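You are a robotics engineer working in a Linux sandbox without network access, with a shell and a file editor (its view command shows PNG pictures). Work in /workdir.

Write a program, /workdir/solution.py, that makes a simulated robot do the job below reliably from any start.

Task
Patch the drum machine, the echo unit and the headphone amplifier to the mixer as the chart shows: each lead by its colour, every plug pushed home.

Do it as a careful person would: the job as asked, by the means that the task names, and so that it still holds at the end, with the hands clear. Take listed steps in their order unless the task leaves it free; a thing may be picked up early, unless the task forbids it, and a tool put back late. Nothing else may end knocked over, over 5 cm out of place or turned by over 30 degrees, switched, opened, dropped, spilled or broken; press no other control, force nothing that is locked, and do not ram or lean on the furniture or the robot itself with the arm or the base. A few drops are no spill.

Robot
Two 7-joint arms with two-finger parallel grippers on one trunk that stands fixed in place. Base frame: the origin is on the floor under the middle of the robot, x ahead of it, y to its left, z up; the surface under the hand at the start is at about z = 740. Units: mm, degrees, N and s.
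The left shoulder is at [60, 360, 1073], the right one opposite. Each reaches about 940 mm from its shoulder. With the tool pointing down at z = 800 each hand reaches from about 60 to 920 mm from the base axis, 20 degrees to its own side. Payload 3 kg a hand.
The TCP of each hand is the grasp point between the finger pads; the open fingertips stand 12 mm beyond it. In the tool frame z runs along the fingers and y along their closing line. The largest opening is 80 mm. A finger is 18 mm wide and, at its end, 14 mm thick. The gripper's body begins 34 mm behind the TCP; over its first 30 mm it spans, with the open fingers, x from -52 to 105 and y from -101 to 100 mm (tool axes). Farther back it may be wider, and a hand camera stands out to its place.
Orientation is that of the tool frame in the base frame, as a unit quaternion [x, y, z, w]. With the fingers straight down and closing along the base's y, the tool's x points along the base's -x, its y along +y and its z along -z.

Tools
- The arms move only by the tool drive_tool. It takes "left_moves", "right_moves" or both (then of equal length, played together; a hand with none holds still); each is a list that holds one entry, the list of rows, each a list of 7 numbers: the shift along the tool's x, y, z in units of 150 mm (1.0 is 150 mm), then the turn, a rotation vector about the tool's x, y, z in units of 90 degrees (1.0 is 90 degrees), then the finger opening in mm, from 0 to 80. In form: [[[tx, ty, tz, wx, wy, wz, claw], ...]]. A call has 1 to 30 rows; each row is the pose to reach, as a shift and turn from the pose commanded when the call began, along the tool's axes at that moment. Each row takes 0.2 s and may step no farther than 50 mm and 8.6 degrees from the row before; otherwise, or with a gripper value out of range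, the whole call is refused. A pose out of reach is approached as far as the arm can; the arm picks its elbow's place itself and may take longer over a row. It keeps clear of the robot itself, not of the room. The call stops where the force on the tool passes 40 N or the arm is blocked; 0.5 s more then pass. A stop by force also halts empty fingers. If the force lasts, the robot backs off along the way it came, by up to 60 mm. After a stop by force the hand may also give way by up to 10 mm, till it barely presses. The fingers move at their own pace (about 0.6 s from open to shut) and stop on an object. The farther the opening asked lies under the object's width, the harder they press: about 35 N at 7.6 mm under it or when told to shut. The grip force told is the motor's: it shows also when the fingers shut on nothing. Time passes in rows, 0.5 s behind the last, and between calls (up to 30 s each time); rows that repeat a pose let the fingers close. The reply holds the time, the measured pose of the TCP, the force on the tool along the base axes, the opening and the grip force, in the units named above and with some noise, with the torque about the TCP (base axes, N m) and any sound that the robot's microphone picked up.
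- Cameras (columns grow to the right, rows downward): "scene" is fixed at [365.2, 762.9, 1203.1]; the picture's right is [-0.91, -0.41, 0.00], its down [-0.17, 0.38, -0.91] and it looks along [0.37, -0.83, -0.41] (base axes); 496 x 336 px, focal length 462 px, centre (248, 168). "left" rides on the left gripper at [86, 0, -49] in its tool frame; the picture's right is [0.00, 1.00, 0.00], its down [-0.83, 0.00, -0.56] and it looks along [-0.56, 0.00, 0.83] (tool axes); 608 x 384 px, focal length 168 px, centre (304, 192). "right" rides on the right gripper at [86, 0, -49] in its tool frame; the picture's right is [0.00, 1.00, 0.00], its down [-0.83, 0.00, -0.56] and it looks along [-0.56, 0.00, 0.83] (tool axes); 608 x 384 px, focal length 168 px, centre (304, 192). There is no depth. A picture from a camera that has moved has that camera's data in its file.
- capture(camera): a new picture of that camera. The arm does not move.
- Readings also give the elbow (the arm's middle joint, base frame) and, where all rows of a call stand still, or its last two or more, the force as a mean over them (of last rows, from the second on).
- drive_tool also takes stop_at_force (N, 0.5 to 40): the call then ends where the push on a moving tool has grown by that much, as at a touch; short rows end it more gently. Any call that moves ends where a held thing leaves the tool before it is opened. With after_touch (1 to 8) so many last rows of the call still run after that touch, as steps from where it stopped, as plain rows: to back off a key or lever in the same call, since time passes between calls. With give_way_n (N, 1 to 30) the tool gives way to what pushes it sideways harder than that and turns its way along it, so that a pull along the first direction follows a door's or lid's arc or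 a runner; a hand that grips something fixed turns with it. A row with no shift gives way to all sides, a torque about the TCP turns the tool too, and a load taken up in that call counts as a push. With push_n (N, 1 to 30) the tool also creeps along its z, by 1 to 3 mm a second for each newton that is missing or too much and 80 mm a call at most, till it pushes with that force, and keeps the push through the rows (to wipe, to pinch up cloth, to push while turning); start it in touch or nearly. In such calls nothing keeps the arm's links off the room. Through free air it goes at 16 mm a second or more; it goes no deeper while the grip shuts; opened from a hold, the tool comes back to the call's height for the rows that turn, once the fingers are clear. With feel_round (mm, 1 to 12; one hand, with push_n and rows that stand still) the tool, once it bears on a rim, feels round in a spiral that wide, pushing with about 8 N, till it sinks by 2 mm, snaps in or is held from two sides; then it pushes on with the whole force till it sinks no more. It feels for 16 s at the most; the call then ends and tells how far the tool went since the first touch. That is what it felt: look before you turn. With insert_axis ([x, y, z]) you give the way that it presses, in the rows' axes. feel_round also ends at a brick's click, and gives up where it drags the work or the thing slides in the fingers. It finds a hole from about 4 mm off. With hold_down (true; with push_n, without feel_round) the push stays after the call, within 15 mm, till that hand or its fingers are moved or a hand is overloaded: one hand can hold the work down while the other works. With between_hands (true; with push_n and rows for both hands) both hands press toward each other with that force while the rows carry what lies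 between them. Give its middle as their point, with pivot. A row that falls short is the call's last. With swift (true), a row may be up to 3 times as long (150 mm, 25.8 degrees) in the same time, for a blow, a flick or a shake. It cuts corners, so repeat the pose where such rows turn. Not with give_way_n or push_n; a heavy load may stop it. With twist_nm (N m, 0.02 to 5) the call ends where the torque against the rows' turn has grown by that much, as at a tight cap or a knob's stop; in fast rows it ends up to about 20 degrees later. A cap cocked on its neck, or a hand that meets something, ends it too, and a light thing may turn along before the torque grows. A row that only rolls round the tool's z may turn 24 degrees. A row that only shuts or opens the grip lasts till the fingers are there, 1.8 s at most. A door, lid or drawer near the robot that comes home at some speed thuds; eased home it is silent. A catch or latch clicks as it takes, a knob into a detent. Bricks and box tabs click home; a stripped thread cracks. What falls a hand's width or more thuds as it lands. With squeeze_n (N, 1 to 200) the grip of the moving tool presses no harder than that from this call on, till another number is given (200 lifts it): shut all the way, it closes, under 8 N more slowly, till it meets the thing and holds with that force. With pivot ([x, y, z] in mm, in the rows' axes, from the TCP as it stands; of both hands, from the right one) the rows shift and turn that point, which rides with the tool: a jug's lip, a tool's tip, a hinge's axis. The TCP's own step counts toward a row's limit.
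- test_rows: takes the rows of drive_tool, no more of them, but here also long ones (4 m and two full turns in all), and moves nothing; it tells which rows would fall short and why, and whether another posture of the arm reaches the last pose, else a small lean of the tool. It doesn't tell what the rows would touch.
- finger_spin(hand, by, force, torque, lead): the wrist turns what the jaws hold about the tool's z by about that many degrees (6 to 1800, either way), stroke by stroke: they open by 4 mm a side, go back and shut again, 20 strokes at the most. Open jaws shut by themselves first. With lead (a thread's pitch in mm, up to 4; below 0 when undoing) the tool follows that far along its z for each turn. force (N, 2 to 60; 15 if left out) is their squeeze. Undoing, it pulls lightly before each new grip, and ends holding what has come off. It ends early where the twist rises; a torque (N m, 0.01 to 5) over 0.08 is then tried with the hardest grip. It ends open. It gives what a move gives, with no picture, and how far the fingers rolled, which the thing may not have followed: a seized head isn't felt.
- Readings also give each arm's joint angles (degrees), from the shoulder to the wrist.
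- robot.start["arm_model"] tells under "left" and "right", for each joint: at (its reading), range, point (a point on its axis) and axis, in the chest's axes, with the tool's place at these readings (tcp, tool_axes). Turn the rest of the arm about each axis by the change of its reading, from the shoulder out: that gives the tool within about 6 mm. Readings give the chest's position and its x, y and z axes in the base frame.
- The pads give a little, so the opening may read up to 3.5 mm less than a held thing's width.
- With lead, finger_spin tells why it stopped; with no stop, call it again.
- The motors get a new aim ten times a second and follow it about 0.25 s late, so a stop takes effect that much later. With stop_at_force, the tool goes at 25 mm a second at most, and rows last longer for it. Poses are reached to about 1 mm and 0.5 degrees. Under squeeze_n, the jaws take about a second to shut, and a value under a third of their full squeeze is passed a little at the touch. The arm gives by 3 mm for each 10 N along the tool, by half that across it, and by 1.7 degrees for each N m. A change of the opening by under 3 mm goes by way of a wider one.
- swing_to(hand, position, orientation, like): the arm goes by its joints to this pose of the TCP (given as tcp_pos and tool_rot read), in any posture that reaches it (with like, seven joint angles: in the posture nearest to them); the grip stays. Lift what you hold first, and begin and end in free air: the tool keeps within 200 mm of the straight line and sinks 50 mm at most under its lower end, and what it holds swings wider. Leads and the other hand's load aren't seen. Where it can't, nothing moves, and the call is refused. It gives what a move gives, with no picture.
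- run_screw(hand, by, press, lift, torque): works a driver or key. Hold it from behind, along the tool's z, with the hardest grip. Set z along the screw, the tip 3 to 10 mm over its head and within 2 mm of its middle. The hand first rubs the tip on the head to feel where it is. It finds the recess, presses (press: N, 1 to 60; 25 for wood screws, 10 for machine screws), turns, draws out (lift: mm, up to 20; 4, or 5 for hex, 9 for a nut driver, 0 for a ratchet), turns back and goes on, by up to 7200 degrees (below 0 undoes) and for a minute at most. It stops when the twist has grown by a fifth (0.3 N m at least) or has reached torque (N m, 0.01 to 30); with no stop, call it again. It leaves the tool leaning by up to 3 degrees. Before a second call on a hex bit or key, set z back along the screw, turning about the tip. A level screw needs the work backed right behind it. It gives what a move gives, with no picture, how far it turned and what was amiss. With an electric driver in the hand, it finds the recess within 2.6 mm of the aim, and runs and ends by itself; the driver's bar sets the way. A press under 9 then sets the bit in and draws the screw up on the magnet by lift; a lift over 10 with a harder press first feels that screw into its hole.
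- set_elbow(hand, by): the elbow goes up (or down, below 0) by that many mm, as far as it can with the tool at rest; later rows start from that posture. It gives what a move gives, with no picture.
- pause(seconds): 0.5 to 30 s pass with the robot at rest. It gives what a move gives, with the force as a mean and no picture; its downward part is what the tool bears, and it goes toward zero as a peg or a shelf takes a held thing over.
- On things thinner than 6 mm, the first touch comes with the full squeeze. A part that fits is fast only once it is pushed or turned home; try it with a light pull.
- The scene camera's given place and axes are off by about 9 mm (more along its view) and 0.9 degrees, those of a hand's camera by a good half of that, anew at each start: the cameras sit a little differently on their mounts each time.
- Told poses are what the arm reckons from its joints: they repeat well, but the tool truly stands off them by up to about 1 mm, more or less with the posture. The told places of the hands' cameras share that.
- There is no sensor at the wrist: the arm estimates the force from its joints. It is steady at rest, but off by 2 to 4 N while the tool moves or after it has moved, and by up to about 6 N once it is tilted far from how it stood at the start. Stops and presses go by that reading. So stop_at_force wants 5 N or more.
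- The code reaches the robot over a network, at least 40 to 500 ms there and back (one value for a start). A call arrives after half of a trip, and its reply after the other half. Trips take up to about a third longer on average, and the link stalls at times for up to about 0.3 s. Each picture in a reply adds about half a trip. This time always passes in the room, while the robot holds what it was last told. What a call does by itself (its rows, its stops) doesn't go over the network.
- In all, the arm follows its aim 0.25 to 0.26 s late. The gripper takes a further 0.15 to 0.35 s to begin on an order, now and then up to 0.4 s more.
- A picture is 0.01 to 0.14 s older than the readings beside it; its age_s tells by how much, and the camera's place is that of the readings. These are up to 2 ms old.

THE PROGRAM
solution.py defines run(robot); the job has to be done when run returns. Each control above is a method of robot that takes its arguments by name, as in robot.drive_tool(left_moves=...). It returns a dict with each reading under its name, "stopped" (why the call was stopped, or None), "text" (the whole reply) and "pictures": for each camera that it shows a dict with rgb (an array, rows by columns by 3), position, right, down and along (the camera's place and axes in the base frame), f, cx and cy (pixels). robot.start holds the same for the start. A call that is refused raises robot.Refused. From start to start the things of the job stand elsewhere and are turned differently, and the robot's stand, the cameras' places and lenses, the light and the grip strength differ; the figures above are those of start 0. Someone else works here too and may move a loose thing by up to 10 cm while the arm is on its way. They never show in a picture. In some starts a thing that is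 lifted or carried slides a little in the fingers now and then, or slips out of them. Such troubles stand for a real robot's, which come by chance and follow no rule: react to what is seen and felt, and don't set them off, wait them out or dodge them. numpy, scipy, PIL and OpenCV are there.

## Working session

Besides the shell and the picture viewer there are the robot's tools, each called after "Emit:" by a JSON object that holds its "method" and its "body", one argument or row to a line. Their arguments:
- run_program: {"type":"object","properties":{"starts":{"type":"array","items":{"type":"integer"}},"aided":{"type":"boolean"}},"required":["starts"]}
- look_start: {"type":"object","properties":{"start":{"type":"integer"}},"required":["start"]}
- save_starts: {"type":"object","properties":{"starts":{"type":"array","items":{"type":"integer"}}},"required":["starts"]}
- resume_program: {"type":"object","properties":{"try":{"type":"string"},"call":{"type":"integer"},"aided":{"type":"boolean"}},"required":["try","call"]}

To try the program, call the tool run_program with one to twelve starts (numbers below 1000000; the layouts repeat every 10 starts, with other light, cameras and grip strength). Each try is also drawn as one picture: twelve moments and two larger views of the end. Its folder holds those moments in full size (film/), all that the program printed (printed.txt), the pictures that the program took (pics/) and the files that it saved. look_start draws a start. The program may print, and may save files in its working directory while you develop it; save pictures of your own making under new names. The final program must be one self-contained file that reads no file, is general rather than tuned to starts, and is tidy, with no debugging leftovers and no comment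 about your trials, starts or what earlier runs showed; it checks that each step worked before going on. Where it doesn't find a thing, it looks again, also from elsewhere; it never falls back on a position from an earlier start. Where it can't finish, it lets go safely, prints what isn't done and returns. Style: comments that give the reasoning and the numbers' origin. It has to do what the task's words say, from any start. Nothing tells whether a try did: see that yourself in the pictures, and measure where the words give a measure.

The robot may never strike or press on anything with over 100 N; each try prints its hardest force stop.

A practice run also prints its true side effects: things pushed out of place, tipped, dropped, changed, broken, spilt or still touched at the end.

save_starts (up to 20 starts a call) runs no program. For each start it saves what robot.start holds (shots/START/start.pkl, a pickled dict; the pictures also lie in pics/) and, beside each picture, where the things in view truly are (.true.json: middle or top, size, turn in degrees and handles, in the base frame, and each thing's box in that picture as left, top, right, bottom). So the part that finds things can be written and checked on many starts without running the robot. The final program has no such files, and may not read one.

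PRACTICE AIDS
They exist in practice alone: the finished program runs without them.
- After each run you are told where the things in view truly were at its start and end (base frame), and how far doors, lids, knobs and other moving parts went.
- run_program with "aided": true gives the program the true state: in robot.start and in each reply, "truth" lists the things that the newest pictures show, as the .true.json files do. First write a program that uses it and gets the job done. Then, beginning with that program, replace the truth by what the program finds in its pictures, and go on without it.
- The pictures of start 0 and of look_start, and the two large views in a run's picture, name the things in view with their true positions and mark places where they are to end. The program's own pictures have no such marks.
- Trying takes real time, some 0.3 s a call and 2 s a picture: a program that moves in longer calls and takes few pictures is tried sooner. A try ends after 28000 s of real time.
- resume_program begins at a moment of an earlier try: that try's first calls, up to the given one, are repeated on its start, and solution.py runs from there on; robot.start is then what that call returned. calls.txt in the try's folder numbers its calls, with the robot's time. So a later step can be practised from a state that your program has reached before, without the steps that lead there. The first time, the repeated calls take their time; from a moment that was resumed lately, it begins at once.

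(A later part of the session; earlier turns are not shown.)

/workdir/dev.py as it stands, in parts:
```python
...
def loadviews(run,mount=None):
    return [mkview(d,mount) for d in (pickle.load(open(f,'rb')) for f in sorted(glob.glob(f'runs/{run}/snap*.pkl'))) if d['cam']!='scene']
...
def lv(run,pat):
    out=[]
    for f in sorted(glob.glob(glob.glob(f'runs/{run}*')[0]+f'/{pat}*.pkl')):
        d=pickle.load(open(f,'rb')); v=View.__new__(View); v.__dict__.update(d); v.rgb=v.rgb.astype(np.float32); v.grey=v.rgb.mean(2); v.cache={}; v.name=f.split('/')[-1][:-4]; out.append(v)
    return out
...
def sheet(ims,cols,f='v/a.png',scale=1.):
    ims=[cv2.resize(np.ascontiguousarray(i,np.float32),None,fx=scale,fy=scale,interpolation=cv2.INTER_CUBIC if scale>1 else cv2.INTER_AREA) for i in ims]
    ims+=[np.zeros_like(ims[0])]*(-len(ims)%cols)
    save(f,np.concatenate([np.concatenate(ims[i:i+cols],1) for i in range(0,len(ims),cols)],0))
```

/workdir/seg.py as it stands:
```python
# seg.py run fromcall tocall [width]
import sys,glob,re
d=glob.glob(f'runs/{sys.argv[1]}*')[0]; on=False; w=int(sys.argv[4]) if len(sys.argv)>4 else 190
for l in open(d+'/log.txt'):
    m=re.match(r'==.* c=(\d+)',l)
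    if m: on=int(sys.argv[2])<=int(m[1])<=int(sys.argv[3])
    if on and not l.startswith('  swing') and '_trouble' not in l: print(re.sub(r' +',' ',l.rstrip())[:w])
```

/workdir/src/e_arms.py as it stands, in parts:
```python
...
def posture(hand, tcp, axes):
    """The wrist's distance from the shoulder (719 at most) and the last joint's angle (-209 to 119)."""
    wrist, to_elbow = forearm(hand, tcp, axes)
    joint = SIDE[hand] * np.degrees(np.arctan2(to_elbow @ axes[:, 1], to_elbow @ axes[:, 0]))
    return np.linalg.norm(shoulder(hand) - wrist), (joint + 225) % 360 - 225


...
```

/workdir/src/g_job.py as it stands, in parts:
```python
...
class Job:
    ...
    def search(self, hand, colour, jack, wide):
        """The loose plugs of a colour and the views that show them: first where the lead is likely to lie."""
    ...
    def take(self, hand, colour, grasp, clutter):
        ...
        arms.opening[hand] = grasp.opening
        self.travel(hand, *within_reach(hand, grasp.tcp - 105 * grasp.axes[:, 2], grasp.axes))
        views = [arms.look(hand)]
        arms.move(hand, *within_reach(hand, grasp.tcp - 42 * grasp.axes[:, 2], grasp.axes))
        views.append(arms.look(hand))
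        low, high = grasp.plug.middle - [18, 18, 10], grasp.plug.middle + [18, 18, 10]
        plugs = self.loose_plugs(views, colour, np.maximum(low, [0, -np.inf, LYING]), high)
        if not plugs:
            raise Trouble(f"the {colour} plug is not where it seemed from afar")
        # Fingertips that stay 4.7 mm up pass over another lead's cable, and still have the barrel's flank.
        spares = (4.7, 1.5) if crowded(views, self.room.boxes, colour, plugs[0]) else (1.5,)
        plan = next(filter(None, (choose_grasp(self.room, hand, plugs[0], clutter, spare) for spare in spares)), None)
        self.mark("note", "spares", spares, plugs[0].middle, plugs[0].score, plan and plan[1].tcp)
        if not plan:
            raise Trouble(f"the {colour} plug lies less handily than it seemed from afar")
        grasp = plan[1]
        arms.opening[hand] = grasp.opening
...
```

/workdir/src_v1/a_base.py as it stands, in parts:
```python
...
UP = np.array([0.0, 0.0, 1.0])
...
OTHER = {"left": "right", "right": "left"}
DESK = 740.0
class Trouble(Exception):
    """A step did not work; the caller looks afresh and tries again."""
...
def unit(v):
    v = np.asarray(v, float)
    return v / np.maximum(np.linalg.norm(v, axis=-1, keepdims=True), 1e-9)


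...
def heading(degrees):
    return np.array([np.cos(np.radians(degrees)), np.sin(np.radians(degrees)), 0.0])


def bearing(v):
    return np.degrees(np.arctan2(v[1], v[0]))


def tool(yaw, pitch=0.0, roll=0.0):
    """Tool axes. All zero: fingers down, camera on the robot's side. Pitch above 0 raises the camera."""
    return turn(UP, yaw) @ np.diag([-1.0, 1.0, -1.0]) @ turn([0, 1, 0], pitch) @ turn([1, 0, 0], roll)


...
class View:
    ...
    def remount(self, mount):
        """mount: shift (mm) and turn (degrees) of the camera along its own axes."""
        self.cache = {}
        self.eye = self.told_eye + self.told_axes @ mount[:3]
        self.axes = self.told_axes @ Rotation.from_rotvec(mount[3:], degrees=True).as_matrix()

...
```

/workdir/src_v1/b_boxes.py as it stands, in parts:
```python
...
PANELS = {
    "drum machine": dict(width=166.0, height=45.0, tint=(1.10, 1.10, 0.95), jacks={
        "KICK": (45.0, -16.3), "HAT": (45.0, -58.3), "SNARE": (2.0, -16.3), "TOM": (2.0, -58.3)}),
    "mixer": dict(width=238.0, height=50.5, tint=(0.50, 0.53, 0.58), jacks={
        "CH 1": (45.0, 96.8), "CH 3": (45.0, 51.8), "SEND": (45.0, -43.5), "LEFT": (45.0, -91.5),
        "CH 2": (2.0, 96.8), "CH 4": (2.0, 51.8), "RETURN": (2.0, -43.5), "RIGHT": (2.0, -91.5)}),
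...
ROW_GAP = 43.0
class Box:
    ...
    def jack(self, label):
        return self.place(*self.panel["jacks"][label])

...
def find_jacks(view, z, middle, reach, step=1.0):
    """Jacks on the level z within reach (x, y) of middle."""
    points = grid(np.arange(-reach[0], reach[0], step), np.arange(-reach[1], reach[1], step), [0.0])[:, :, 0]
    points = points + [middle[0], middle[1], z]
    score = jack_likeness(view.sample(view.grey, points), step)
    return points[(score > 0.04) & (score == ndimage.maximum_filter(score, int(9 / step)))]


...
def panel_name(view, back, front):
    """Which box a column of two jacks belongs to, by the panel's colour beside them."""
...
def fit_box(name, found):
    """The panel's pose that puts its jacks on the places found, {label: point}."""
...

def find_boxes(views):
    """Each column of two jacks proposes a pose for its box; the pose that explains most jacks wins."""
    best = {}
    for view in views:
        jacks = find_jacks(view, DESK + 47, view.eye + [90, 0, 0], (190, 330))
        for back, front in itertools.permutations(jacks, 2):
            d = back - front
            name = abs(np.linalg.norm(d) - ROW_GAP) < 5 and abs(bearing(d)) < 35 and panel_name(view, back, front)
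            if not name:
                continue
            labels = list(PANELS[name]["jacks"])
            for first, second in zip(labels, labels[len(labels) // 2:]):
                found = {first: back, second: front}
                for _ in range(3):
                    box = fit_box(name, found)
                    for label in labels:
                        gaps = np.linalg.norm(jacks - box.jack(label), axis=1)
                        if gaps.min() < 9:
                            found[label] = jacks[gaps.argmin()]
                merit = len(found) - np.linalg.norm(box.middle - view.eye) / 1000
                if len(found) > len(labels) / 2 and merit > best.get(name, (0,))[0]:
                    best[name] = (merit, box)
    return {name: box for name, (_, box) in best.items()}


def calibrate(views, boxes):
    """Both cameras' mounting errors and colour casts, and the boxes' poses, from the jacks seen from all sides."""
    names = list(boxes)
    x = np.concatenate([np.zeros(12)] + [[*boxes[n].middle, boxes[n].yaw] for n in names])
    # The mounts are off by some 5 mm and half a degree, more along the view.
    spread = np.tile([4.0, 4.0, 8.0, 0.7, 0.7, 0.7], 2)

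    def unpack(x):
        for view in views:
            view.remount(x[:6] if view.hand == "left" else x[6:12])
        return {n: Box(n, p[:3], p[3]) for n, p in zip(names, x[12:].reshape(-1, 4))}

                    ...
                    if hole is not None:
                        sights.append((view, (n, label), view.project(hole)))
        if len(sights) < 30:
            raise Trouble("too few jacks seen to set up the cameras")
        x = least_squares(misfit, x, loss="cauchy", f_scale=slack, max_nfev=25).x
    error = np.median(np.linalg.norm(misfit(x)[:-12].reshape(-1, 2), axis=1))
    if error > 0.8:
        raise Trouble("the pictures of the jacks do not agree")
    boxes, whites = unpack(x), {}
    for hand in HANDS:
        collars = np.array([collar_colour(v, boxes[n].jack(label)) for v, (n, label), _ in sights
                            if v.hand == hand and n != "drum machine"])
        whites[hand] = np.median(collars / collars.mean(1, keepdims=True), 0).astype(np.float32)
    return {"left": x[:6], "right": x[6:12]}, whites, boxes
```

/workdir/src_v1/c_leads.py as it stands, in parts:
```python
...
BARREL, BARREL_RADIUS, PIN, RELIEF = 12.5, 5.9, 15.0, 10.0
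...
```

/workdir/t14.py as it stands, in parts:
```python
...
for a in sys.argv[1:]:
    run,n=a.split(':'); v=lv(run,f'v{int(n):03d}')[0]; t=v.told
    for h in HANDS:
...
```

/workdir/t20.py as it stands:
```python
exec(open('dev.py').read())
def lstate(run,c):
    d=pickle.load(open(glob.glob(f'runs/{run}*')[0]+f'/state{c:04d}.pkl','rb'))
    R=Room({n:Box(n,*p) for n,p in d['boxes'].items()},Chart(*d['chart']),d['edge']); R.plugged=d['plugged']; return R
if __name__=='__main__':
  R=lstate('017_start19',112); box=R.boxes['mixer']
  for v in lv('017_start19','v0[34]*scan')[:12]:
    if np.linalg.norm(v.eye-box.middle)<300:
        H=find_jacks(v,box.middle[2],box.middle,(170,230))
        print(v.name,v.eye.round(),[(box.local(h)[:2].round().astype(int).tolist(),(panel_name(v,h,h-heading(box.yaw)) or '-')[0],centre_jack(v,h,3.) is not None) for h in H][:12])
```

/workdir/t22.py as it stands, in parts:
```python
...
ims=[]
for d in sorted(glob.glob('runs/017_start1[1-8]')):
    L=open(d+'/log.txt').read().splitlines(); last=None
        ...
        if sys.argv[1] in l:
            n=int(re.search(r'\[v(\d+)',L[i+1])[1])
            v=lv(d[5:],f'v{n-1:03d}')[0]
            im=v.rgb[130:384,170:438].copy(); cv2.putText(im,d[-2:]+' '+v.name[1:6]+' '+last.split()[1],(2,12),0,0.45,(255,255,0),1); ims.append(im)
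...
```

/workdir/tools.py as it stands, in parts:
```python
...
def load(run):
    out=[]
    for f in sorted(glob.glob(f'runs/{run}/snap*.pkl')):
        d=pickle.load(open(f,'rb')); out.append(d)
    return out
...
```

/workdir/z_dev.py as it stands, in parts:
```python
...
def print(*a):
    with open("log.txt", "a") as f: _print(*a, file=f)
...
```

View /workdir/v/a.png

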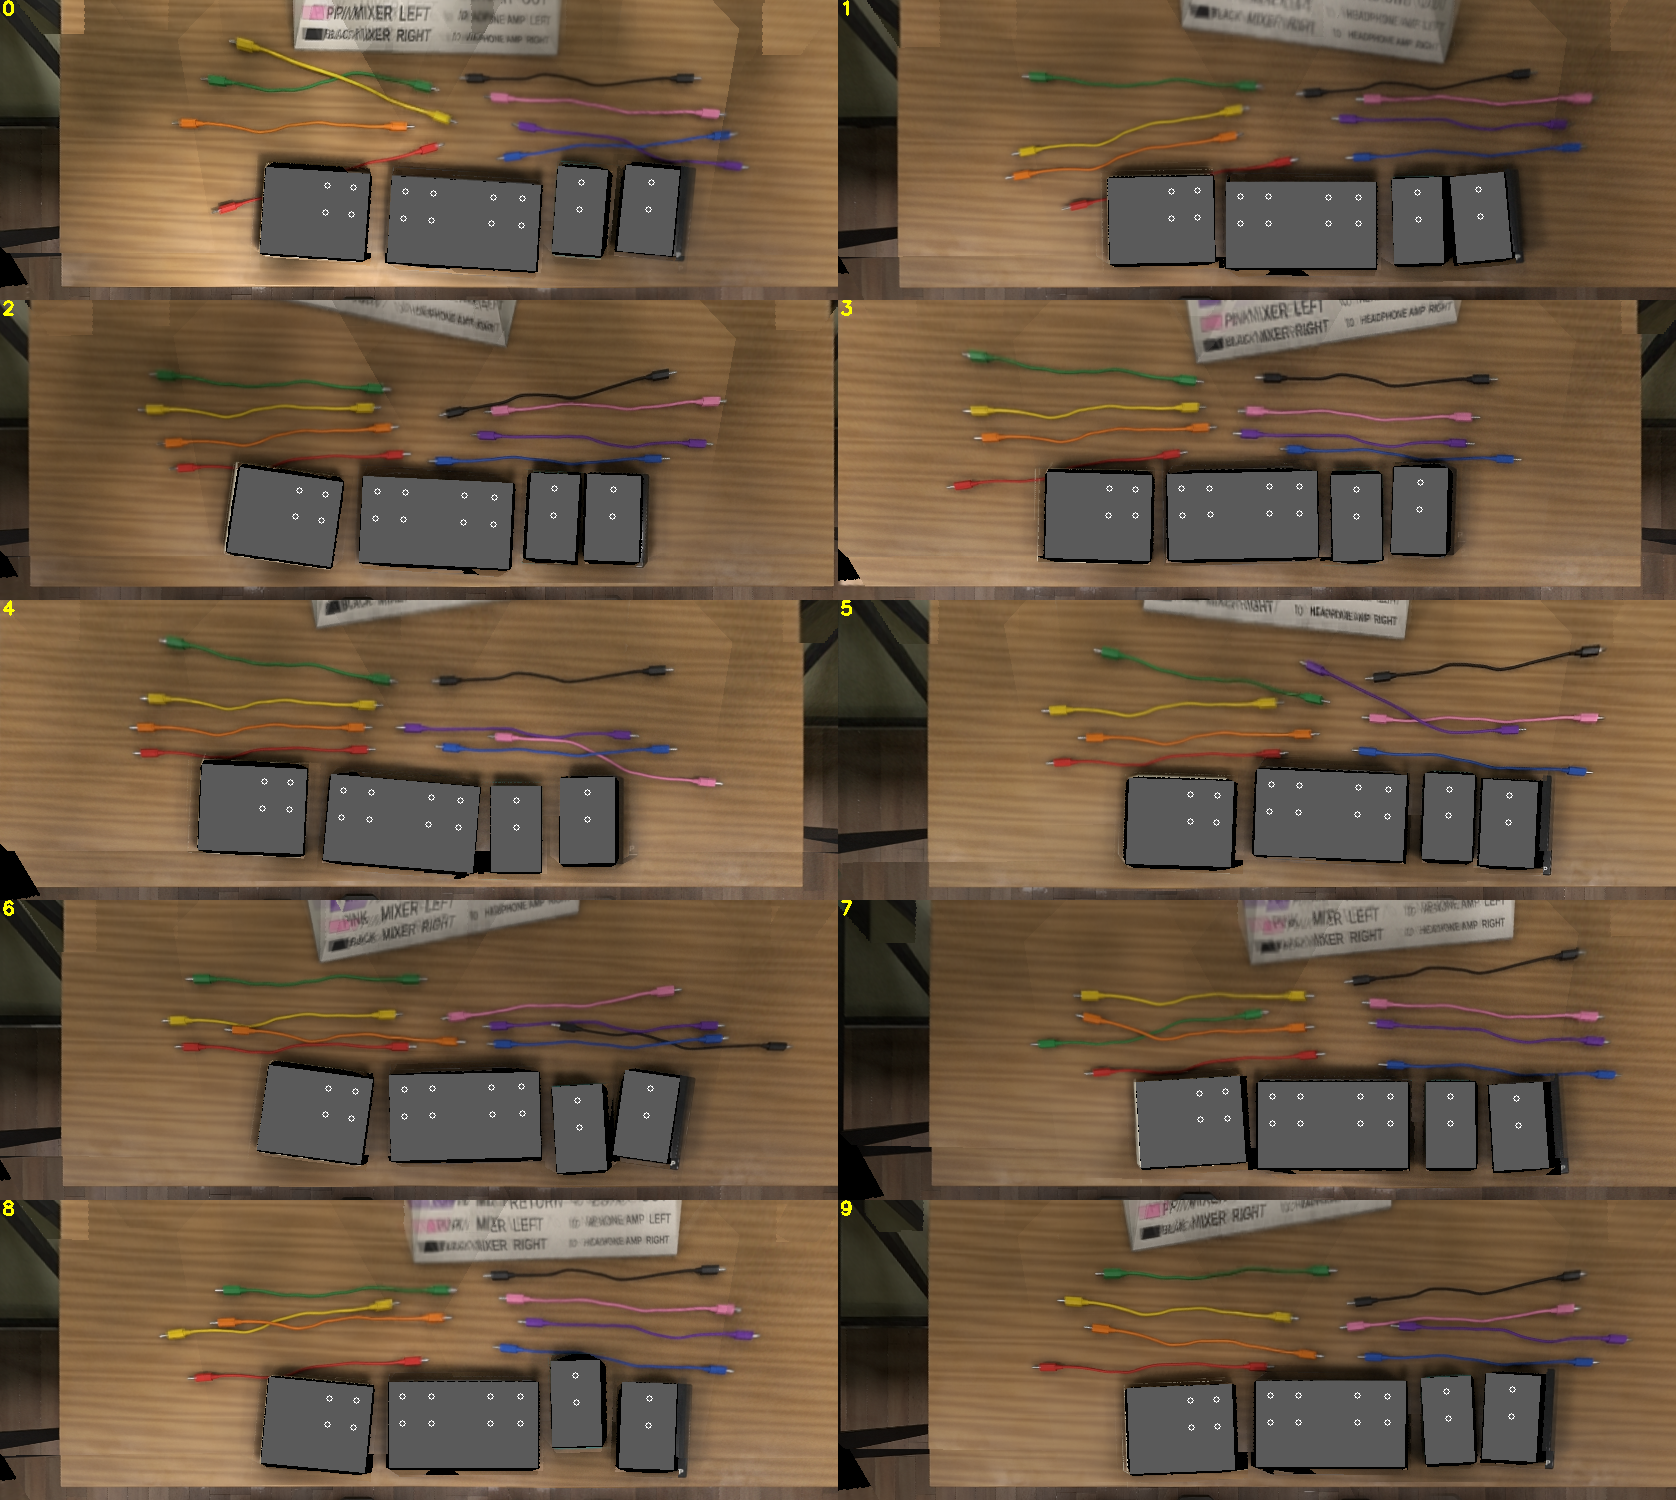

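```bash
cd /workdir && python seg.py 017_start13 490 550 230; echo; python seg.py 017_start17 630 692 230; echo; python seg.py 017_start18 550 615 230; echo; python seg.py 017_start12 611 611 230;  python seg.py 017_start12 1008 1008 230; echo; grep -n "stopped" runs/017_start19/log.txt | cut -c1-200;  grep -n "stopped" runs/017_start1[06]/log.txt | cut -c1-200
```

```text
== blue IN wide=False t=942 c=502 v=104
 plugs [ 746. -426.5 746. ] b-93 z0.00 s0.96; [760.9 -93.1 746. ] b88 z0.00 s0.94; [ 756.4 -121.5 760.7] b-63 z-0.86 s0.62; plans 0.7 [ 746. -426.5 753.5] [ 0. -0. 0. -93.]; 10.1 [ 756.3 -121.4 765.4] [ 18. 9. -0. 117.]; t=951 c=5
 note spares (1.5,) [ 746.2 -427.8 746. ] 0.9651413716077155 [ 746.2 -427.8 753.5]
 aim right ('echo unit', 'IN') [ 698.1 -395. 785.3]
 push [-0.3 0.5 3.3] [0.4, 2.5, 0.4] stop t=1031 c=546
 push [-0.4 0.2 -1.5] [1.3, 2.3, 0.7] stop SNAP t=1033 c=547
== blue SEND wide=False t=1038 c=550 v=112
 plugs [ 750.6 -359. 750.6] b-105 z-0.03 s0.95; plans 8.5 [ 751. -359. 755.4] [ 0. 4. -0. -97.]; t=1044 c=554
 note spares (4.7, 1.5) [ 752.6 -360. 746. ] 0.9191082326518856 [ 752.6 -360. 756.7]
blue lead: stopped in row 2 (right hand): the force on the tool passed its limit at 47 N (the readings are from after the stop); the commanded pose is now the measured one

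== purple OUT wide=False t=1155 c=643 v=154
 plugs [ 772.6 -568.4 746. ] b-96 z0.00 s0.96; [ 800.4 -236.3 746. ] b85 z0.00 s0.95; plans 0.7 [ 772.6 -568.4 753.5] [ 0. -0. 0. -96.]; 2.8 [ 801. -236.4 755.2] [ 0. 4. -0. 85.]; t=1166 c=651
 note spares (1.5,) [ 772.9 -568.3 746. ] 0.9492880658744933 [ 772.9 -568.3 753.5]
 aim right ('echo unit', 'OUT') [ 744.7 -518.7 784.9]
 push [ 1.2 -0.5 7.1] [0.8, 0.8, 0.3] stop t=1239 c=687
 push [1.1 0.3 2.3] [1.9, 1.1, -0.6] stop SNAP t=1245 c=688
 push [1. 0.3 2.3] [0.5, 0.2, -0.1] stop t=1247 c=689
== purple RETURN wide=False t=1252 c=692 v=162
 plugs [ 725.8 -515.8 746. ] b-107 z0.00 s0.88; plans 4.3 [ 726.4 -516. 755.2] [ 1. 4. -0. -107.]; t=1257 c=696
 note spares (1.5,) [ 726.8 -515.4 746. ] 0.9578070422739363 [ 727.4 -515.6 755.2]
purple lead: stopped in row 3 (right hand): the force on the tool passed its limit at 41 N (the readings are from after the stop); the commanded pose is now the measured one

== blue IN wide=False t=1157 c=553 v=136
 plugs [ 762.4 -173.6 746. ] b84 z0.00 s0.97; [ 728.3 -506.2 746. ] b-96 z0.00 s0.96; plans 6.8 [ 763.8 -176.7 758.1] [ 29. 9. -0. -79.]; 0.8 [ 728.3 -506.2 753.5] [ 0. -0. 0. -96.]; t=1169 c=561
 note spares (1.5,) [ 728.5 -506.1 746. ] 0.9702502155572991 [ 728.5 -506.1 753.5]
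 aim right ('echo unit', 'IN') [ 718.6 -485.1 785.3]
 push [ 0.7 -0.3 6.2] [-1.7, -1.5, -0.8] stop t=1258 c=599
 push [0.5 0.2 1.2] [-0.9, -2.0, -0.5] stop SNAP t=1264 c=600
 push [0.5 0.2 1.3] [-2.9, -1.7, -2.5] stop t=1266 c=601
== blue SEND wide=False t=1272 c=604 v=144
 plugs [ 730.5 -451.1 746. ] b-121 z0.00 s0.97; plans t=1278 c=608
 rake right [array([ 736.9, -396.5, 749.9]), array([ 830. , -452.6, 749. ])]
== blue SEND wide=False t=1299 c=615 v=146
 plugs [ 817.6 -491.1 746. ] b-100 z0.00 s0.95; plans 5.9 [ 817.6 -491.1 753.5] [ 0. -0. 0. -100.]; t=1305 c=619
 note spares (4.7, 1.5) [ 817.6 -492.2 746. ] 0.966046912827212 [ 817.6 -492.2 756.7]
blue lead: stopped in row 2 (right hand): the held thing left the tool; the commanded pose is now the measured one

== blue IN wide=False t=1340 c=611 v=140
 plugs [800.7 -80.7 746. ] b61 z0.00 s0.93; [ 717.6 -402.3 746. ] b-97 z0.00 s0.83; plans 9.9 [801.1 -81.5 756.6] [11. -1. 0. 61.]; 6.6 [ 718.2 -402.3 755.4] [ -0. 4. 0. -89.]; t=1357 c=620
 note spares (1.5,) [ 718.8 -402.5 746. ] 0.9087435644685881 [ 719.5 -402.5 755.4]
blue lead: stopped in row 3 (right hand): the force on the tool passed its limit at 45 N (the readings are from after the stop); the commanded pose is now the measured one
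== black RIGHT wide=True t=2198 c=1008 v=218
 plugs [ 616.8 -394.5 760.6] b98 z-0.34 s0.82; [ 673.5 -495.2 746. ] b-153 z0.00 s0.81; plans 6.0 [ 617.1 -396.7 764.2] [ 10. 1. -0. -82.]; t=2232 c=1028
 note spares (1.5,) [ 616.6 -403.5 746. ] 0.7353447617976347 [ 617. -405.5 755.9]
black lead: stopped in row 3 (right hand): the force on the tool passed its limit at 40 N (the readings are from after the stop); the commanded pose is now the measured one
```

```bash
cd /workdir && sed -n 696,706p runs/017_start17/calls.txt | tr '\n' ';'; echo; sed -n 554,563p runs/017_start13/calls.txt | tr '\n' ';'; echo; sed -n 619,632p runs/017_start18/calls.txt | tr '\n' ';'; echo;  sed -n 620,630p runs/017_start12/calls.txt | tr '\n' ';'; echo; grep -n -A3 "^purple lead: stopped" runs/017_start17/log.txt | cut -c1-200; grep -n -A3 "^blue lead: stopped" runs/017_start1[238]/log.txt | cut -c1-220
cat > t24.py <<'E'
exec(open('dev.py').read())
import sys
ims=[]
for a in sys.argv[3:]:
    r,n=a.split(':')
    if n.startswith('s'):
        f=glob.glob(glob.glob(f'runs/{r}*')[0]+f'/{n}*.png')[0]; im=cv2.resize(cv2.imread(f)[...,::-1],(608,384)).astype(np.float32)
    else: im=lv(r,f'v{int(n):03d}')[0].rgb.copy()
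    cv2.putText(im,a,(2,12),0,0.45,(255,255,0),1); ims.append(im)
sheet(ims,int(sys.argv[1]),scale=float(sys.argv[2]))
E
ls runs/017_start1[2378]/s1*trouble.png | tr '\n' ' '
```

```text
696 1257.5 s capture;697 1263.4 s drive_tool;698 1263.5 s capture;699 1264.5 s drive_tool;700 1264.6 s capture;701 1266.1 s drive_tool;702 1267.6 s drive_tool;703 1267.7 s capture;704 1267.8 s capture;705 1268.0 s capture;706 1269.8 s drive_tool;
554 1044.2 s capture;555 1049.9 s drive_tool;556 1050.1 s capture;557 1052.0 s drive_tool;558 1052.2 s capture;559 1054.3 s drive_tool;560 1055.5 s drive_tool;561 1056.5 s drive_tool;562 1056.6 s capture;563 1056.9 s capture;
619 1305.5 s capture;620 1311.4 s drive_tool;621 1311.8 s capture;622 1313.3 s drive_tool;623 1313.7 s capture;624 1315.7 s drive_tool;625 1317.2 s drive_tool;626 1319.7 s drive_tool;627 1320.8 s drive_tool;628 1321.9 s drive_tool;629 1323.0 s drive_tool;630 1324.1 s drive_tool;631 1326.0 s drive_tool;632 1327.7 s drive_tool;
620 1357.1 s capture;621 1364.2 s drive_tool;622 1364.7 s capture;623 1366.3 s drive_tool;624 1366.7 s capture;625 1368.9 s drive_tool;626 1370.6 s drive_tool;627 1371.0 s capture;628 1371.7 s capture;629 1372.4 s capture;630 1374.6 s drive_tool;
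114:purple lead: stopped in row 3 (right hand): the force on the tool passed its limit at 41 N (the readings are from after the stop); the commanded pose is now the measured one
115-  [v167_l_trouble t=1268 c=702 w=29.8 F=[-2.9, 0.1, 0.5] M=[-0.01, -0.31, 0.13] q3=-4.4]
116-  [v168_r_trouble t=1268 c=702 w=21.8 F=[-0.9, -1.2, -0.2] M=[-0.04, -0.39, 0.14] q3=-24.1]
117-  swing right [-13.8  19.7  -0.5  98.    0.   62.4 -14.2] None
runs/017_start12/log.txt:96:blue lead: stopped in row 3 (right hand): the force on the tool passed its limit at 45 N (the readings are from after the stop); the commanded pose is now the measured one
runs/017_start12/log.txt-97-  [v147_l_trouble t=1371 c=626 w=20.2 F=[1.1, 1.5, -0.2] M=[-0.14, 0.27, 0.08] q3=-6.6]
runs/017_start12/log.txt-98-  [v148_r_trouble t=1371 c=626 w=29.7 F=[0.2, 1.7, 5.2] M=[-0.15, -0.01, -0.1] q3=-15.5]
runs/017_start12/log.txt-99-  swing right [-13.8  19.7  -0.6  98.1   0.2  62.3 -14.4] None
--
runs/017_start13/log.txt:84:blue lead: stopped in row 2 (right hand): the force on the tool passed its limit at 47 N (the readings are from after the stop); the commanded pose is now the measured one
runs/017_start13/log.txt-85-  [v117_l_trouble t=1056 c=561 w=30.2 F=[0.4, 0.2, 1.7] M=[-0.12, 0.23, -0.14] q3=-8.8]
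runs/017_start13/log.txt-86-  [v118_r_trouble t=1056 c=561 w=26.4 F=[-0.7, 1.1, -1.9] M=[-0.07, -0.28, 0.17] q3=-10.3]
runs/017_start13/log.txt-87-== blue SEND wide=True t=1066 c=568 v=118
--
runs/017_start18/log.txt:101:blue lead: stopped in row 2 (right hand): the held thing left the tool; the commanded pose is now the measured one
runs/017_start18/log.txt-102-  [v151_l_trouble t=1328 c=632 w=30.5 F=[-0.4, -0.4, -0.1] M=[0.06, -0.24, 0.12] q3=-8.2]
runs/017_start18/log.txt-103-  [v152_r_trouble t=1328 c=632 w=0.0 F=[-2.3, -0.2, -0.1] M=[-0.06, -0.21, -0.01] q3=-16.5]
runs/017_start18/log.txt-104-== blue SEND wide=True t=1342 c=640 v=152
runs/017_start12/s100_trouble.png runs/017_start12/s128_trouble.png runs/017_start12/s148_trouble.png runs/017_start12/s186_trouble.png runs/017_start13/s118_trouble.png runs/017_start13/s134_trouble.png runs/017_start13/s150_trouble.png runs/017_start13/s158_trouble.png runs/017_start13/s178_trouble.png runs/017_start13/s198_trouble.png runs/017_start17/s112_trouble.png runs/017_start17/s168_trouble.png runs/017_start18/s108_trouble.png runs/017_start18/s152_trouble.png 
```

```bash
cd /workdir && python t24.py 3 0.9 017_start17:166 017_start17:168 017_start17:s168 017_start13:116 017_start13:118 017_start13:s118 017_start18:150 017_start18:152 017_start18:s152
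```

```text
(no output)
```

View /workdir/v/a.png

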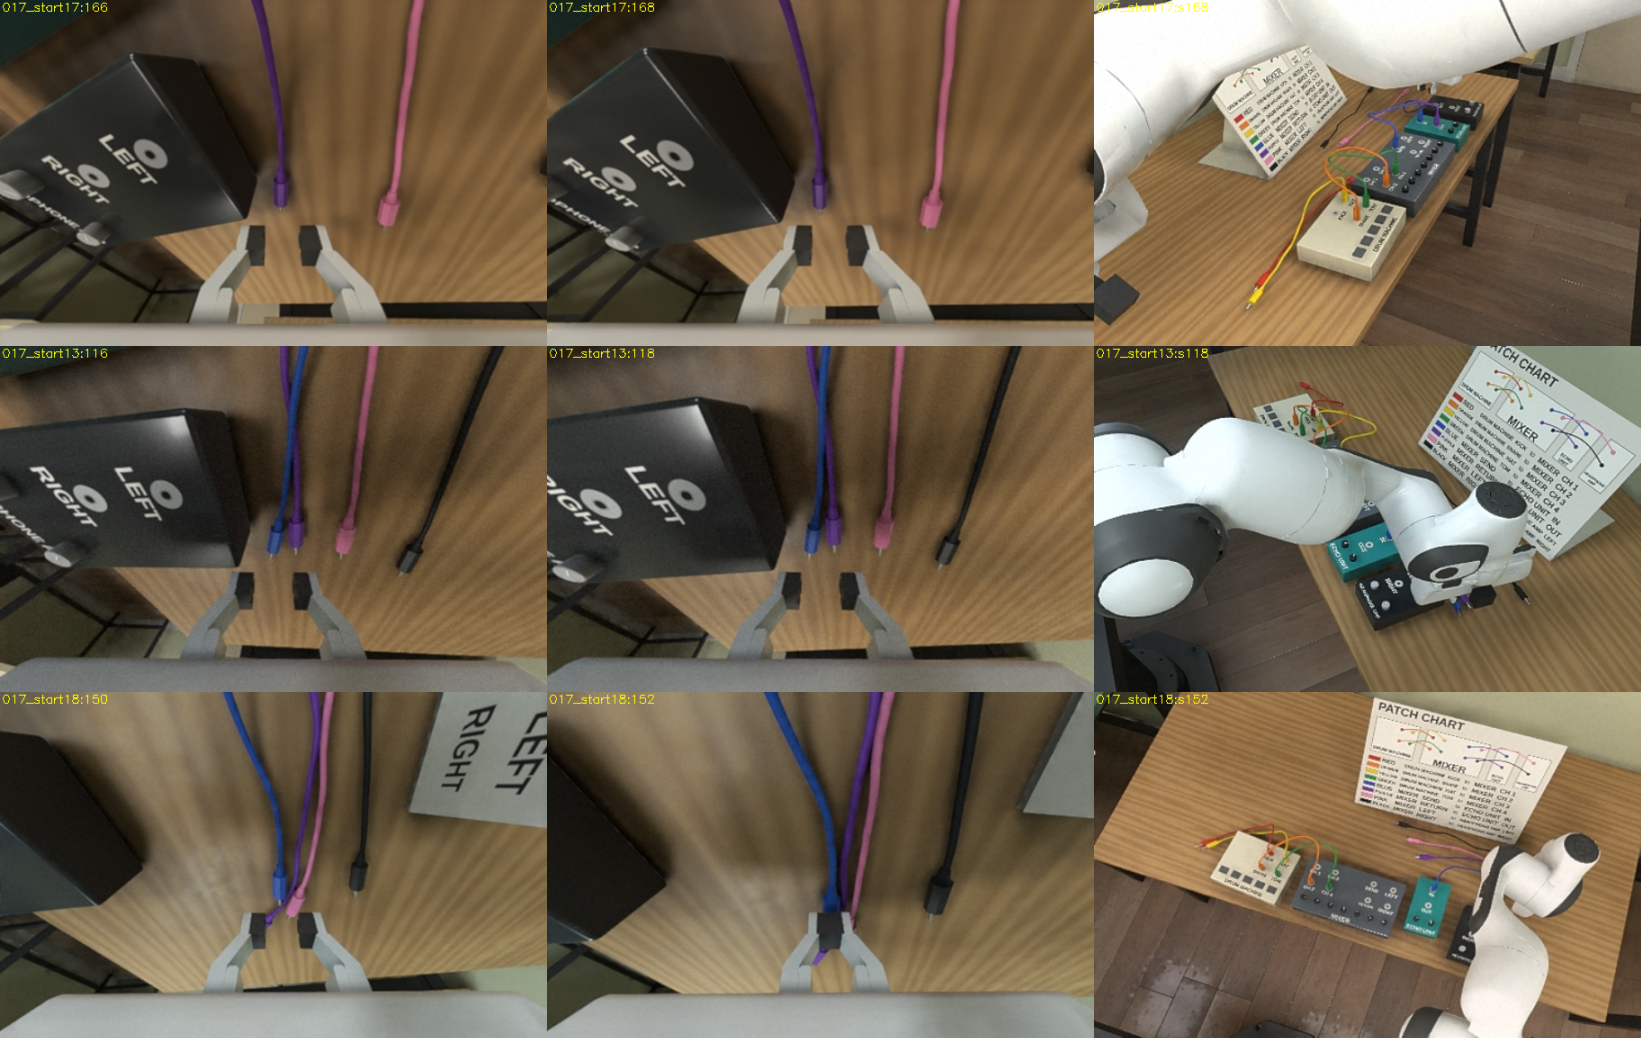

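```bash
cd /workdir && cat > t25.py <<'E'
exec(open('t20.py').read().split("if __name__")[0])
import sys,re
ims=[]
for d in sorted(glob.glob('runs/017_start1[1-8]')):
    L=open(d+'/log.txt').read().splitlines(); last=None
    for i,l in enumerate(L):
        if l.startswith('=='): last=l; pl=L[i+1]
        if 'not where it seemed' in l:
            n=int(re.search(r'\[v(\d+)',L[i+1])[1])
            print(d[-2:],n-1,last.split()[1],re.sub(' +',' ',pl)[:170])
            v=lv(d[5:],f'v{n-1:03d}')[0]
            im=v.rgb[60:384,130:478].copy(); cv2.putText(im,d[-2:]+' '+v.name[1:6]+' '+last.split()[1],(2,12),0,0.45,(255,255,0),1); ims.append(im)
sheet(ims,5,scale=0.95)
E
python t25.py
```

```text
11 132 black  plugs [ 606.2 -622.5 746. ] b-132 z0.00 s0.94; plans 1.4 [ 606.2 -622.5 753.5] [ 0. -0. 0. -124.]; t=1458 c=792
12 50 green  plugs [857. 41.7 746. ] b-93 z0.00 s0.98; [877.9 373.2 746. ] b86 z0.00 s0.88; plans 5.1 [876.5 371.6 757.7] [ 17. -11. 0. 70.]; t=494 c=226
13 204 pink  plugs [822.3 -28.5 745.5] b96 z0.09 s0.94; [ 855.9 -360.5 746. ] b-83 z0.00 s0.85; [ 835.6 -169. 746. ] b91 z0.00 s0.68; plans 8.8 [ 855.7 -360. 754.9] [-10. -3. 0. -75.
13 240 pink  plugs [821. -30.5 747.9] b96 z0.09 s0.94; [ 857. -359.7 746. ] b-82 z0.00 s0.84; [ 835.4 -159.8 746. ] b92 z0.00 s0.68; plans 8.9 [ 856.3 -359.8 755.2] [ 1. -4. 0. -82.]
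14 28 yellow  plugs [891.1 290.5 751.6] b72 z0.11 s0.93; plans 5.4 [889.3 289.3 759.2] [ 14. -16. 0. 63.]; t=140 c=81
14 172 black  plugs [ 593.4 -534.8 746. ] b-131 z0.00 s0.94; plans 2.0 [ 594. -535.1 755.4] [ 2. 3. -0. -123.]; t=1755 c=918
17 28 yellow  plugs [707.6 202.8 746. ] b112 z0.00 s0.76; [735.7 133.5 746. ] b-67 z0.00 s0.61; plans 12.1 [707.6 202.8 753.5] [ 0. -0. 0. 88.]; t=139 c=82
18 28 yellow  plugs [706.2 249.5 746. ] b125 z0.00 s0.95; [763.1 126.3 746. ] b-77 z0.00 s0.60; plans 7.7 [763.7 126.5 755.2] [ -1. 4. 0. -77.]; t=164 c=80
18 106 red  plugs [669.8 288.1 746. ] b134 z0.00 s0.91; [749.4 187.6 746. ] b-59 z0.00 s0.66; plans 8.5 [749.9 187.9 755.2] [ -2. 3. 0. -59.]; t=696 c=339
18 218 black  plugs [ 639.4 -569.9 746. ] b-133 z0.00 s0.95; plans 1.9 [ 640. -570.3 755.4] [ 2. 3. -0. -125.]; t=2250 c=1051
18 234 black  plugs [ 659.1 -598.1 746. ] b-119 z0.00 s0.94; [ 710. -444.7 767.8] b86 z0.50 s0.74; plans 0.9 [ 659.1 -598.1 753.5] [ 0. -0. 0. -119.]; t=2340 c=1095
18 256 yellow  plugs [669.6 270.3 746. ] b137 z0.00 s0.94; [745.9 140.7 746. ] b-72 z0.00 s0.63; [727.6 191.1 746. ] b112 z0.00 s0.62; plans 9.2 [746.5 140.9 755.2] [ -1. 4. 0. -72.]; 
18 294 yellow  plugs [717.9 303.6 746. ] b101 z0.00 s0.97; [734. 198.2 746. ] b95 z0.00 s0.63; [747.8 111.2 746. ] b-80 z0.00 s0.62; plans 7.9 [748.4 111.2 755.4] [ -0. 4. 0. -88.]; t=
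```

View /workdir/v/a.png

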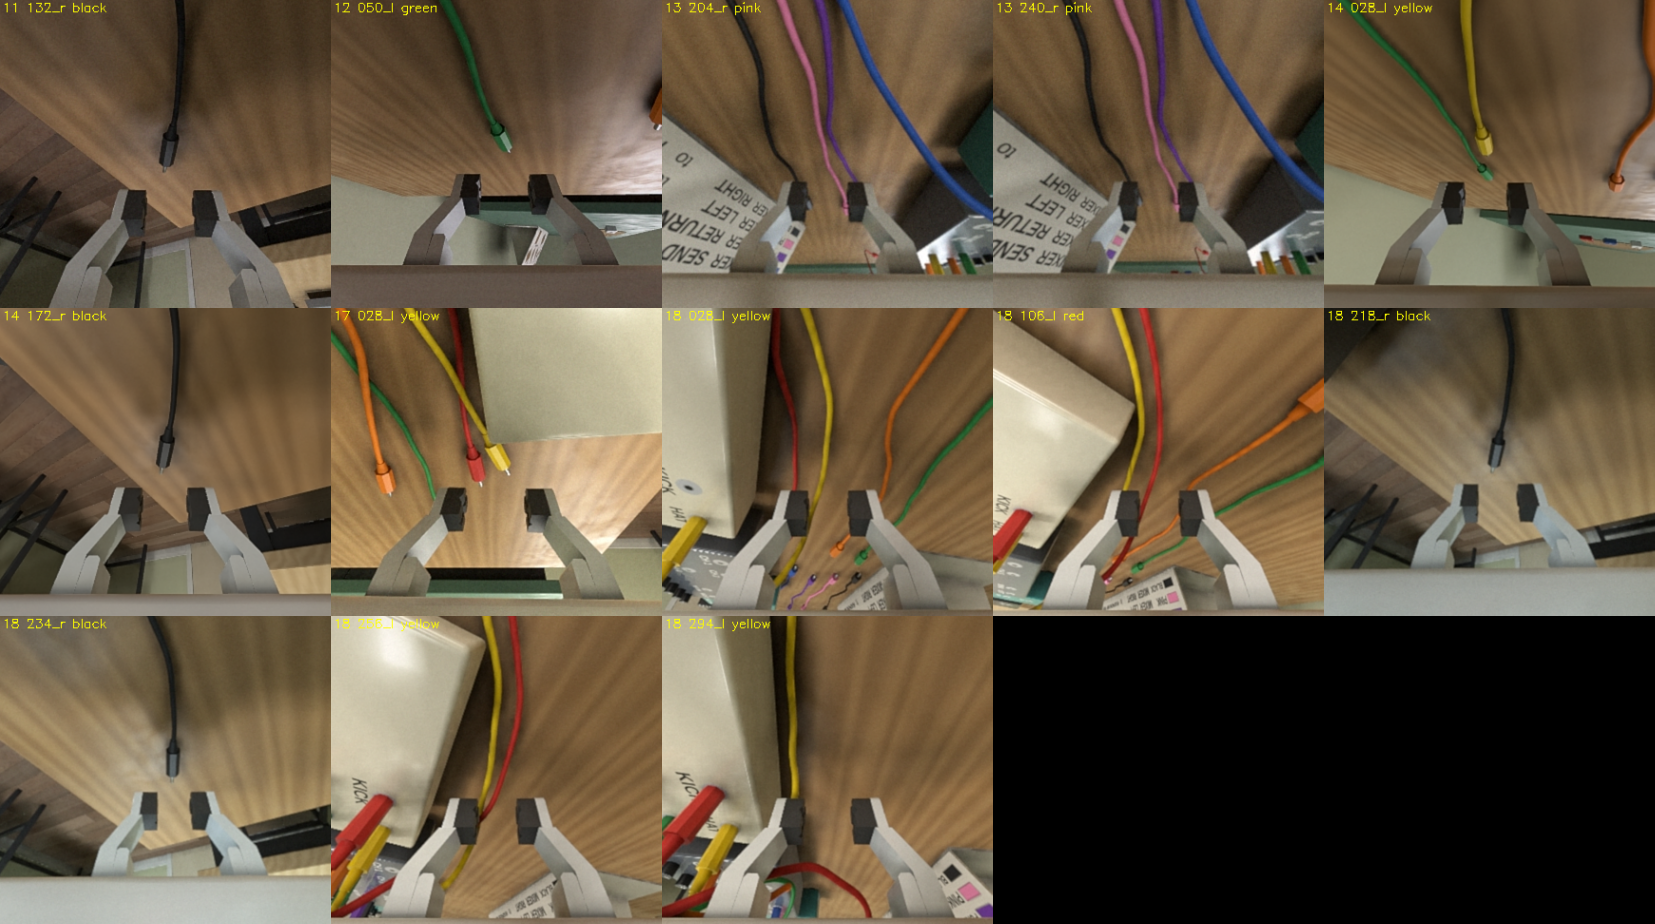

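```bash
cd /workdir && for s in 11 12 13 14 15 16 17 18; do echo "--$s"; awk '/^==/{l=$2" "$3" "$4" "$6" "$7" "$8} /^  track/{print l, $0}' runs/017_start$s/log.txt | tr -s ' ' | cut -c1-110; done; grep -c "slipped out" runs/017_start*/log.txt | tr '\n' ' '; cat runs/017_start18/printed.txt | tail -5 | cut -c1-600; cat > t26.py <<'E'
exec(open('t20.py').read().split("if __name__")[0])
for d in sorted(glob.glob('runs/017_start1[1-8]')):
    S=sorted(glob.glob(d+'/state*.pkl')); a=pickle.load(open(S[0],'rb'))['boxes']; b=pickle.load(open(S[-1],'rb'))['boxes']
    print(d[-2:],*[f"{n[:4]} {np.subtract(b[n][0],a[n][0])[:2].round()} {b[n][1]-a[n][1]:.0f}" for n in sorted(a)])
E
python t26.py
```

```text
--11
--12
red KICK wide=False c=119 v=30 track drum machine [-3.1 3.5 -0. 2.7]
blue IN wide=True c=579 v=128 track headphone amp [-5.5 1.8 0. -3. ]
pink LEFT wide=False c=753 v=164 track headphone amp [-2.8 2.1 0. -0.9]
--13
red KICK wide=False c=121 v=30 track drum machine [-2.9 2.5 0. 2. ]
purple OUT wide=True c=1748 v=464 track mixer [ 46.7 -10.6 0. 14.1]
purple OUT wide=True c=1748 v=464 track echo unit [47. -0.1 0. 0. ]
--14
--15
black RIGHT wide=True c=785 v=130 track mixer [ 38. -31.9 0. 0. ]
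--16
--17
pink LEFT wide=False c=810 v=188 track headphone amp [-14.5 9.1 0. -5.2]
red KICK wide=False c=1124 v=236 track drum machine [69.1 82.7 0. 0. ]
red KICK wide=False c=1124 v=236 track drum machine [-69.4 -83.1 0. 0. ]
--18
runs/017_start10/log.txt:1 runs/017_start11/log.txt:0 runs/017_start12/log.txt:0 runs/017_start13/log.txt:0 runs/017_start14/log.txt:0 runs/017_start15/log.txt:0 runs/017_start16/log.txt:0 runs/017_start17/log.txt:0 runs/017_start18/log.txt:0 runs/017_start19/log.txt:0 All eight leads are patched.
11 drum [-1. -1.] -0 echo [0. 0.] -0 head [-0. -0.] 0 mixe [1. 0.] 0
12 drum [-3.  3.] 3 echo [-1. -0.] -0 head [-9.  4.] -4 mixe [-1. -0.] -0
13 drum [-3.  2.] 2 echo [47. -0.] 0 head [-1. -2.] 1 mixe [ 46. -10.] 14
14 drum [-0. -0.] 0 echo [-1. -1.] 0 head [1. 3.] -0 mixe [-1.  0.] -0
15 drum [-1. -0.] 0 echo [-0. -0.] -0 head [0. 0.] -0 mixe [ 38. -32.] -0
16 drum [-1. -1.] 0 echo [-0. -0.] 0 head [1. 0.] 0 mixe [0. 0.] -0
17 drum [-1. -0.] -0 echo [ 1. -0.] -0 head [-14.   8.] -5 mixe [-0.  0.] -0
18 drum [-1.  0.] 0 echo [-2. -1.] 0 head [1. 2.] 0 mixe [ 0. -0.] 0
```

```bash
cd /workdir && cp -r src src_v2
python - <<'E'
import pickle
d=pickle.load(open('shots/0/start.pkl','rb'))
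for h in ('left','right'):
    m=d['arm_model'][h]
    print(h,[j['range'] for j in (m['joints'] if 'joints' in m else [])] or m.keys())
E
cat > t27.py <<'E'
exec(open('dev.py').read())
def pinch(axis, toward):
    n = unit(toward - axis*(toward@axis))
    z, x = n*np.cos(np.radians(10)) - axis*np.sin(np.radians(10)), axis*np.cos(np.radians(10)) + n*np.sin(np.radians(10))
    return np.column_stack([x, np.cross(z,x), z])
for hand,s in (('left',1),('right',-1)):
    A=OTHER[hand]
    print(hand,'hang',posture(hand,np.array([700,0,1380.]),tool(-102*s+180,80)),'ins',posture(hand,np.array([650,100*s,1200.]),tool(0,-22)))
    for b in (50,70,90,100):
        print(' A bearing',b,'look',np.round(posture(A,np.array([700,-20*s,1100.]),tool(b*s+180,75))),'catch',np.round(posture(A,np.array([705,45*s,1070.]),pinch(-UP,heading(b*s)))),
          'back',np.round(posture(A,np.array([750,-20*s,1070.]),pinch(-heading(b*s-90*s),heading(b*s)))))
    for jy in ((-100,95) if s>0 else (-245,-45)):
        print(' hold',np.round(posture(A,np.array([750,jy-115*s,1020.]),tool(90*s+180,75))))
        ax=-tool(-102*s,78)[:,2]
        print(' retake A',np.round(posture(A,np.array([680,jy-70*s,1040.]),pinch(ax,heading(0)))),'B',np.round(posture(hand,np.array([685,jy-40*s,1035.]),tool(-102*s+180,80))))
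E
python t27.py
```

```text
left dict_keys(['at', 'range', 'point', 'axis', 'slides', 'tcp', 'tool_axes'])
right dict_keys(['at', 'range', 'point', 'axis', 'slides', 'tcp', 'tool_axes'])
left hang (np.float64(692.5792770290429), np.float64(101.66199748869599)) ins (np.float64(570.4830555976283), np.float64(29.628921095165822))
 A bearing 50 look [501.  39.] catch [ 537. -162.] back [548. -77.]
 A bearing 70 look [523.  59.] catch [ 549. -142.] back [550. -50.]
 A bearing 90 look [574.  66.] catch [ 593. -127.] back [587. -35.]
 A bearing 100 look [606.  68.] catch [ 624. -121.] back [617. -29.]
 hold [604.  60.]
 retake A [425.  64.] B [646.  68.]
 hold [618.  65.]
 retake A [511.  44.] B [588.  58.]
right hang (np.float64(692.5792770290429), np.float64(101.66199748869599)) ins (np.float64(570.4830555976283), np.float64(29.628921095165822))
 A bearing 50 look [501.  39.] catch [ 537. -162.] back [548. -77.]
 A bearing 70 look [523.  59.] catch [ 549. -142.] back [550. -50.]
 A bearing 90 look [574.  66.] catch [ 593. -127.] back [587. -35.]
 A bearing 100 look [606.  68.] catch [ 624. -121.] back [617. -29.]
 hold [668.  74.]
 retake A [612.  27.] B [585.  55.]
 hold [609.  63.]
 retake A [483.  49.] B [597.  60.]
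```

```bash
cd /workdir && python - <<'E'
import re
p='src/b_boxes.py'; s=open(p).read()
old=s[s.index("def find_boxes(views):"):s.index("def calibrate(")]
new='''def find_boxes(views):
    """Each column of two jacks proposes a pose for its box; the pose that explains most jacks wins."""
    best = {}
    for view in views:
        columns = {}
        for back, front in itertools.permutations(find_jacks(view, DESK + 47, view.eye + [90, 0, 0], (190, 330)), 2):
            if abs(np.linalg.norm(back - front) - ROW_GAP) < 5 and abs(bearing(back - front)) < 35:
                columns.setdefault(panel_name(view, back, front), []).append((back, front))
        columns.pop(None, None)
        for name, pairs in columns.items():
            labels, jacks = list(PANELS[name]["jacks"]), np.concatenate(pairs)
            for pair, column in itertools.product(pairs, zip(labels, labels[len(labels) // 2:])):
                found = dict(zip(column, pair))
                for _ in range(3):
                    box = fit_box(name, found)
                    for label in labels:
                        gaps = np.linalg.norm(jacks - box.jack(label), axis=1)
                        if gaps.min() < 9:
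                            found[label] = jacks[gaps.argmin()]
                merit = len(found) - np.linalg.norm(box.middle - view.eye) / 1000
                if len(found) > len(labels) / 2 and merit > best.get(name, (0,))[0]:
                    best[name] = (merit, box)
    return {name: box for name, (_, box) in best.items()}


'''
s=s.replace(old,new)
s=s.replace('''    boxes, whites = unpack(x), {}
''','''    boxes, whites = unpack(x), {}
    if any(abs(box.middle[2] - DESK - box.panel["height"]) > 2.5 for box in boxes.values()):
        raise Trouble("a box was taken for another")
''')
open(p,'w').write(s)
E
cat > t28.py <<'E'
exec(open('dev.py').read())
import sys
cal=pickle.load(open('cal.pkl','rb'))
def one(r):
    if r<10: V=loadviews(f'004_start{r}')
    else:
        V=lv(f'017_start{r}','v0[01]')[:16]
        for v in V: v.remount(np.zeros(6))
    ref=cal[r%10][1]; out=[]
    for i,v in enumerate(V[:16]):
        b=find_boxes([v])
        out.append(''.join(n[0] if np.linalg.norm(b[n].middle[:2]-ref[n][0][:2])<20 else n[0].upper()+'!' for n in sorted(b)))
    return r,out
from multiprocessing import Pool
for r,o in Pool(4).map(one,range(10,20)): print(r,*[f'{i}:{x}' for i,x in enumerate(o)])
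E
nproc; python t28.py
```

```text
2
10 0:d 1:ehm 2:dm 3:eh 4: 5: 6:d 7:eh 8: 9:eh 10:d 11:eh 12:dm 13:eh 14:d 15:dehm
11 0:d 1:ehm 2:dm 3:eh 4: 5: 6: 7:h 8: 9:eh 10:d 11:eh 12:dm 13:eh 14:d 15:dehm
12 0:d 1:ehm 2:dem 3:eh 4: 5: 6:d 7:e 8:d 9:eh 10:dm 11:eh 12:dem 13:eh 14:d 15:ehm
13 0:d 1:ehm 2:dem 3:eh 4: 5:h 6:d 7:h 8:d 9:eh 10:d 11:e 12:dem 13:eh 14:d 15:ehm
14 0:dm 1:ehm 2:dem 3:eh 4:d 5: 6:d 7:h 8:d 9:eh 10:dm 11:eh 12:dem 13:h 14:d 15:ehm
15 0:d 1:dehm 2:dm 3:eh 4: 5: 6: 7:eh 8: 9:eh 10:d 11:ehm 12:dm 13:eh 14: 15:dem
16 0:d 1:ehm 2:dm 3:eh 4: 5: 6:d 7:h 8:d 9:eh 10:d 11:e 12:dm 13:eh 14:d 15:dehm
17 0:d 1:dehm 2:dm 3:E!h 4: 5: 6: 7:h 8: 9:eh 10:d 11:ehm 12:dm 13:eh 14: 15:dem
18 0:d 1:ehm 2:dm 3:eh 4: 5:e 6:d 7:eh 8: 9:eh 10:d 11:hm 12:dm 13:eh 14: 15:dehm
19 0:d 1:D!ehm 2:dm 3:eh 4: 5: 6: 7:eh 8: 9:eh 10:d 11:ehm 12:dm 13:eh 14: 15:dem
```

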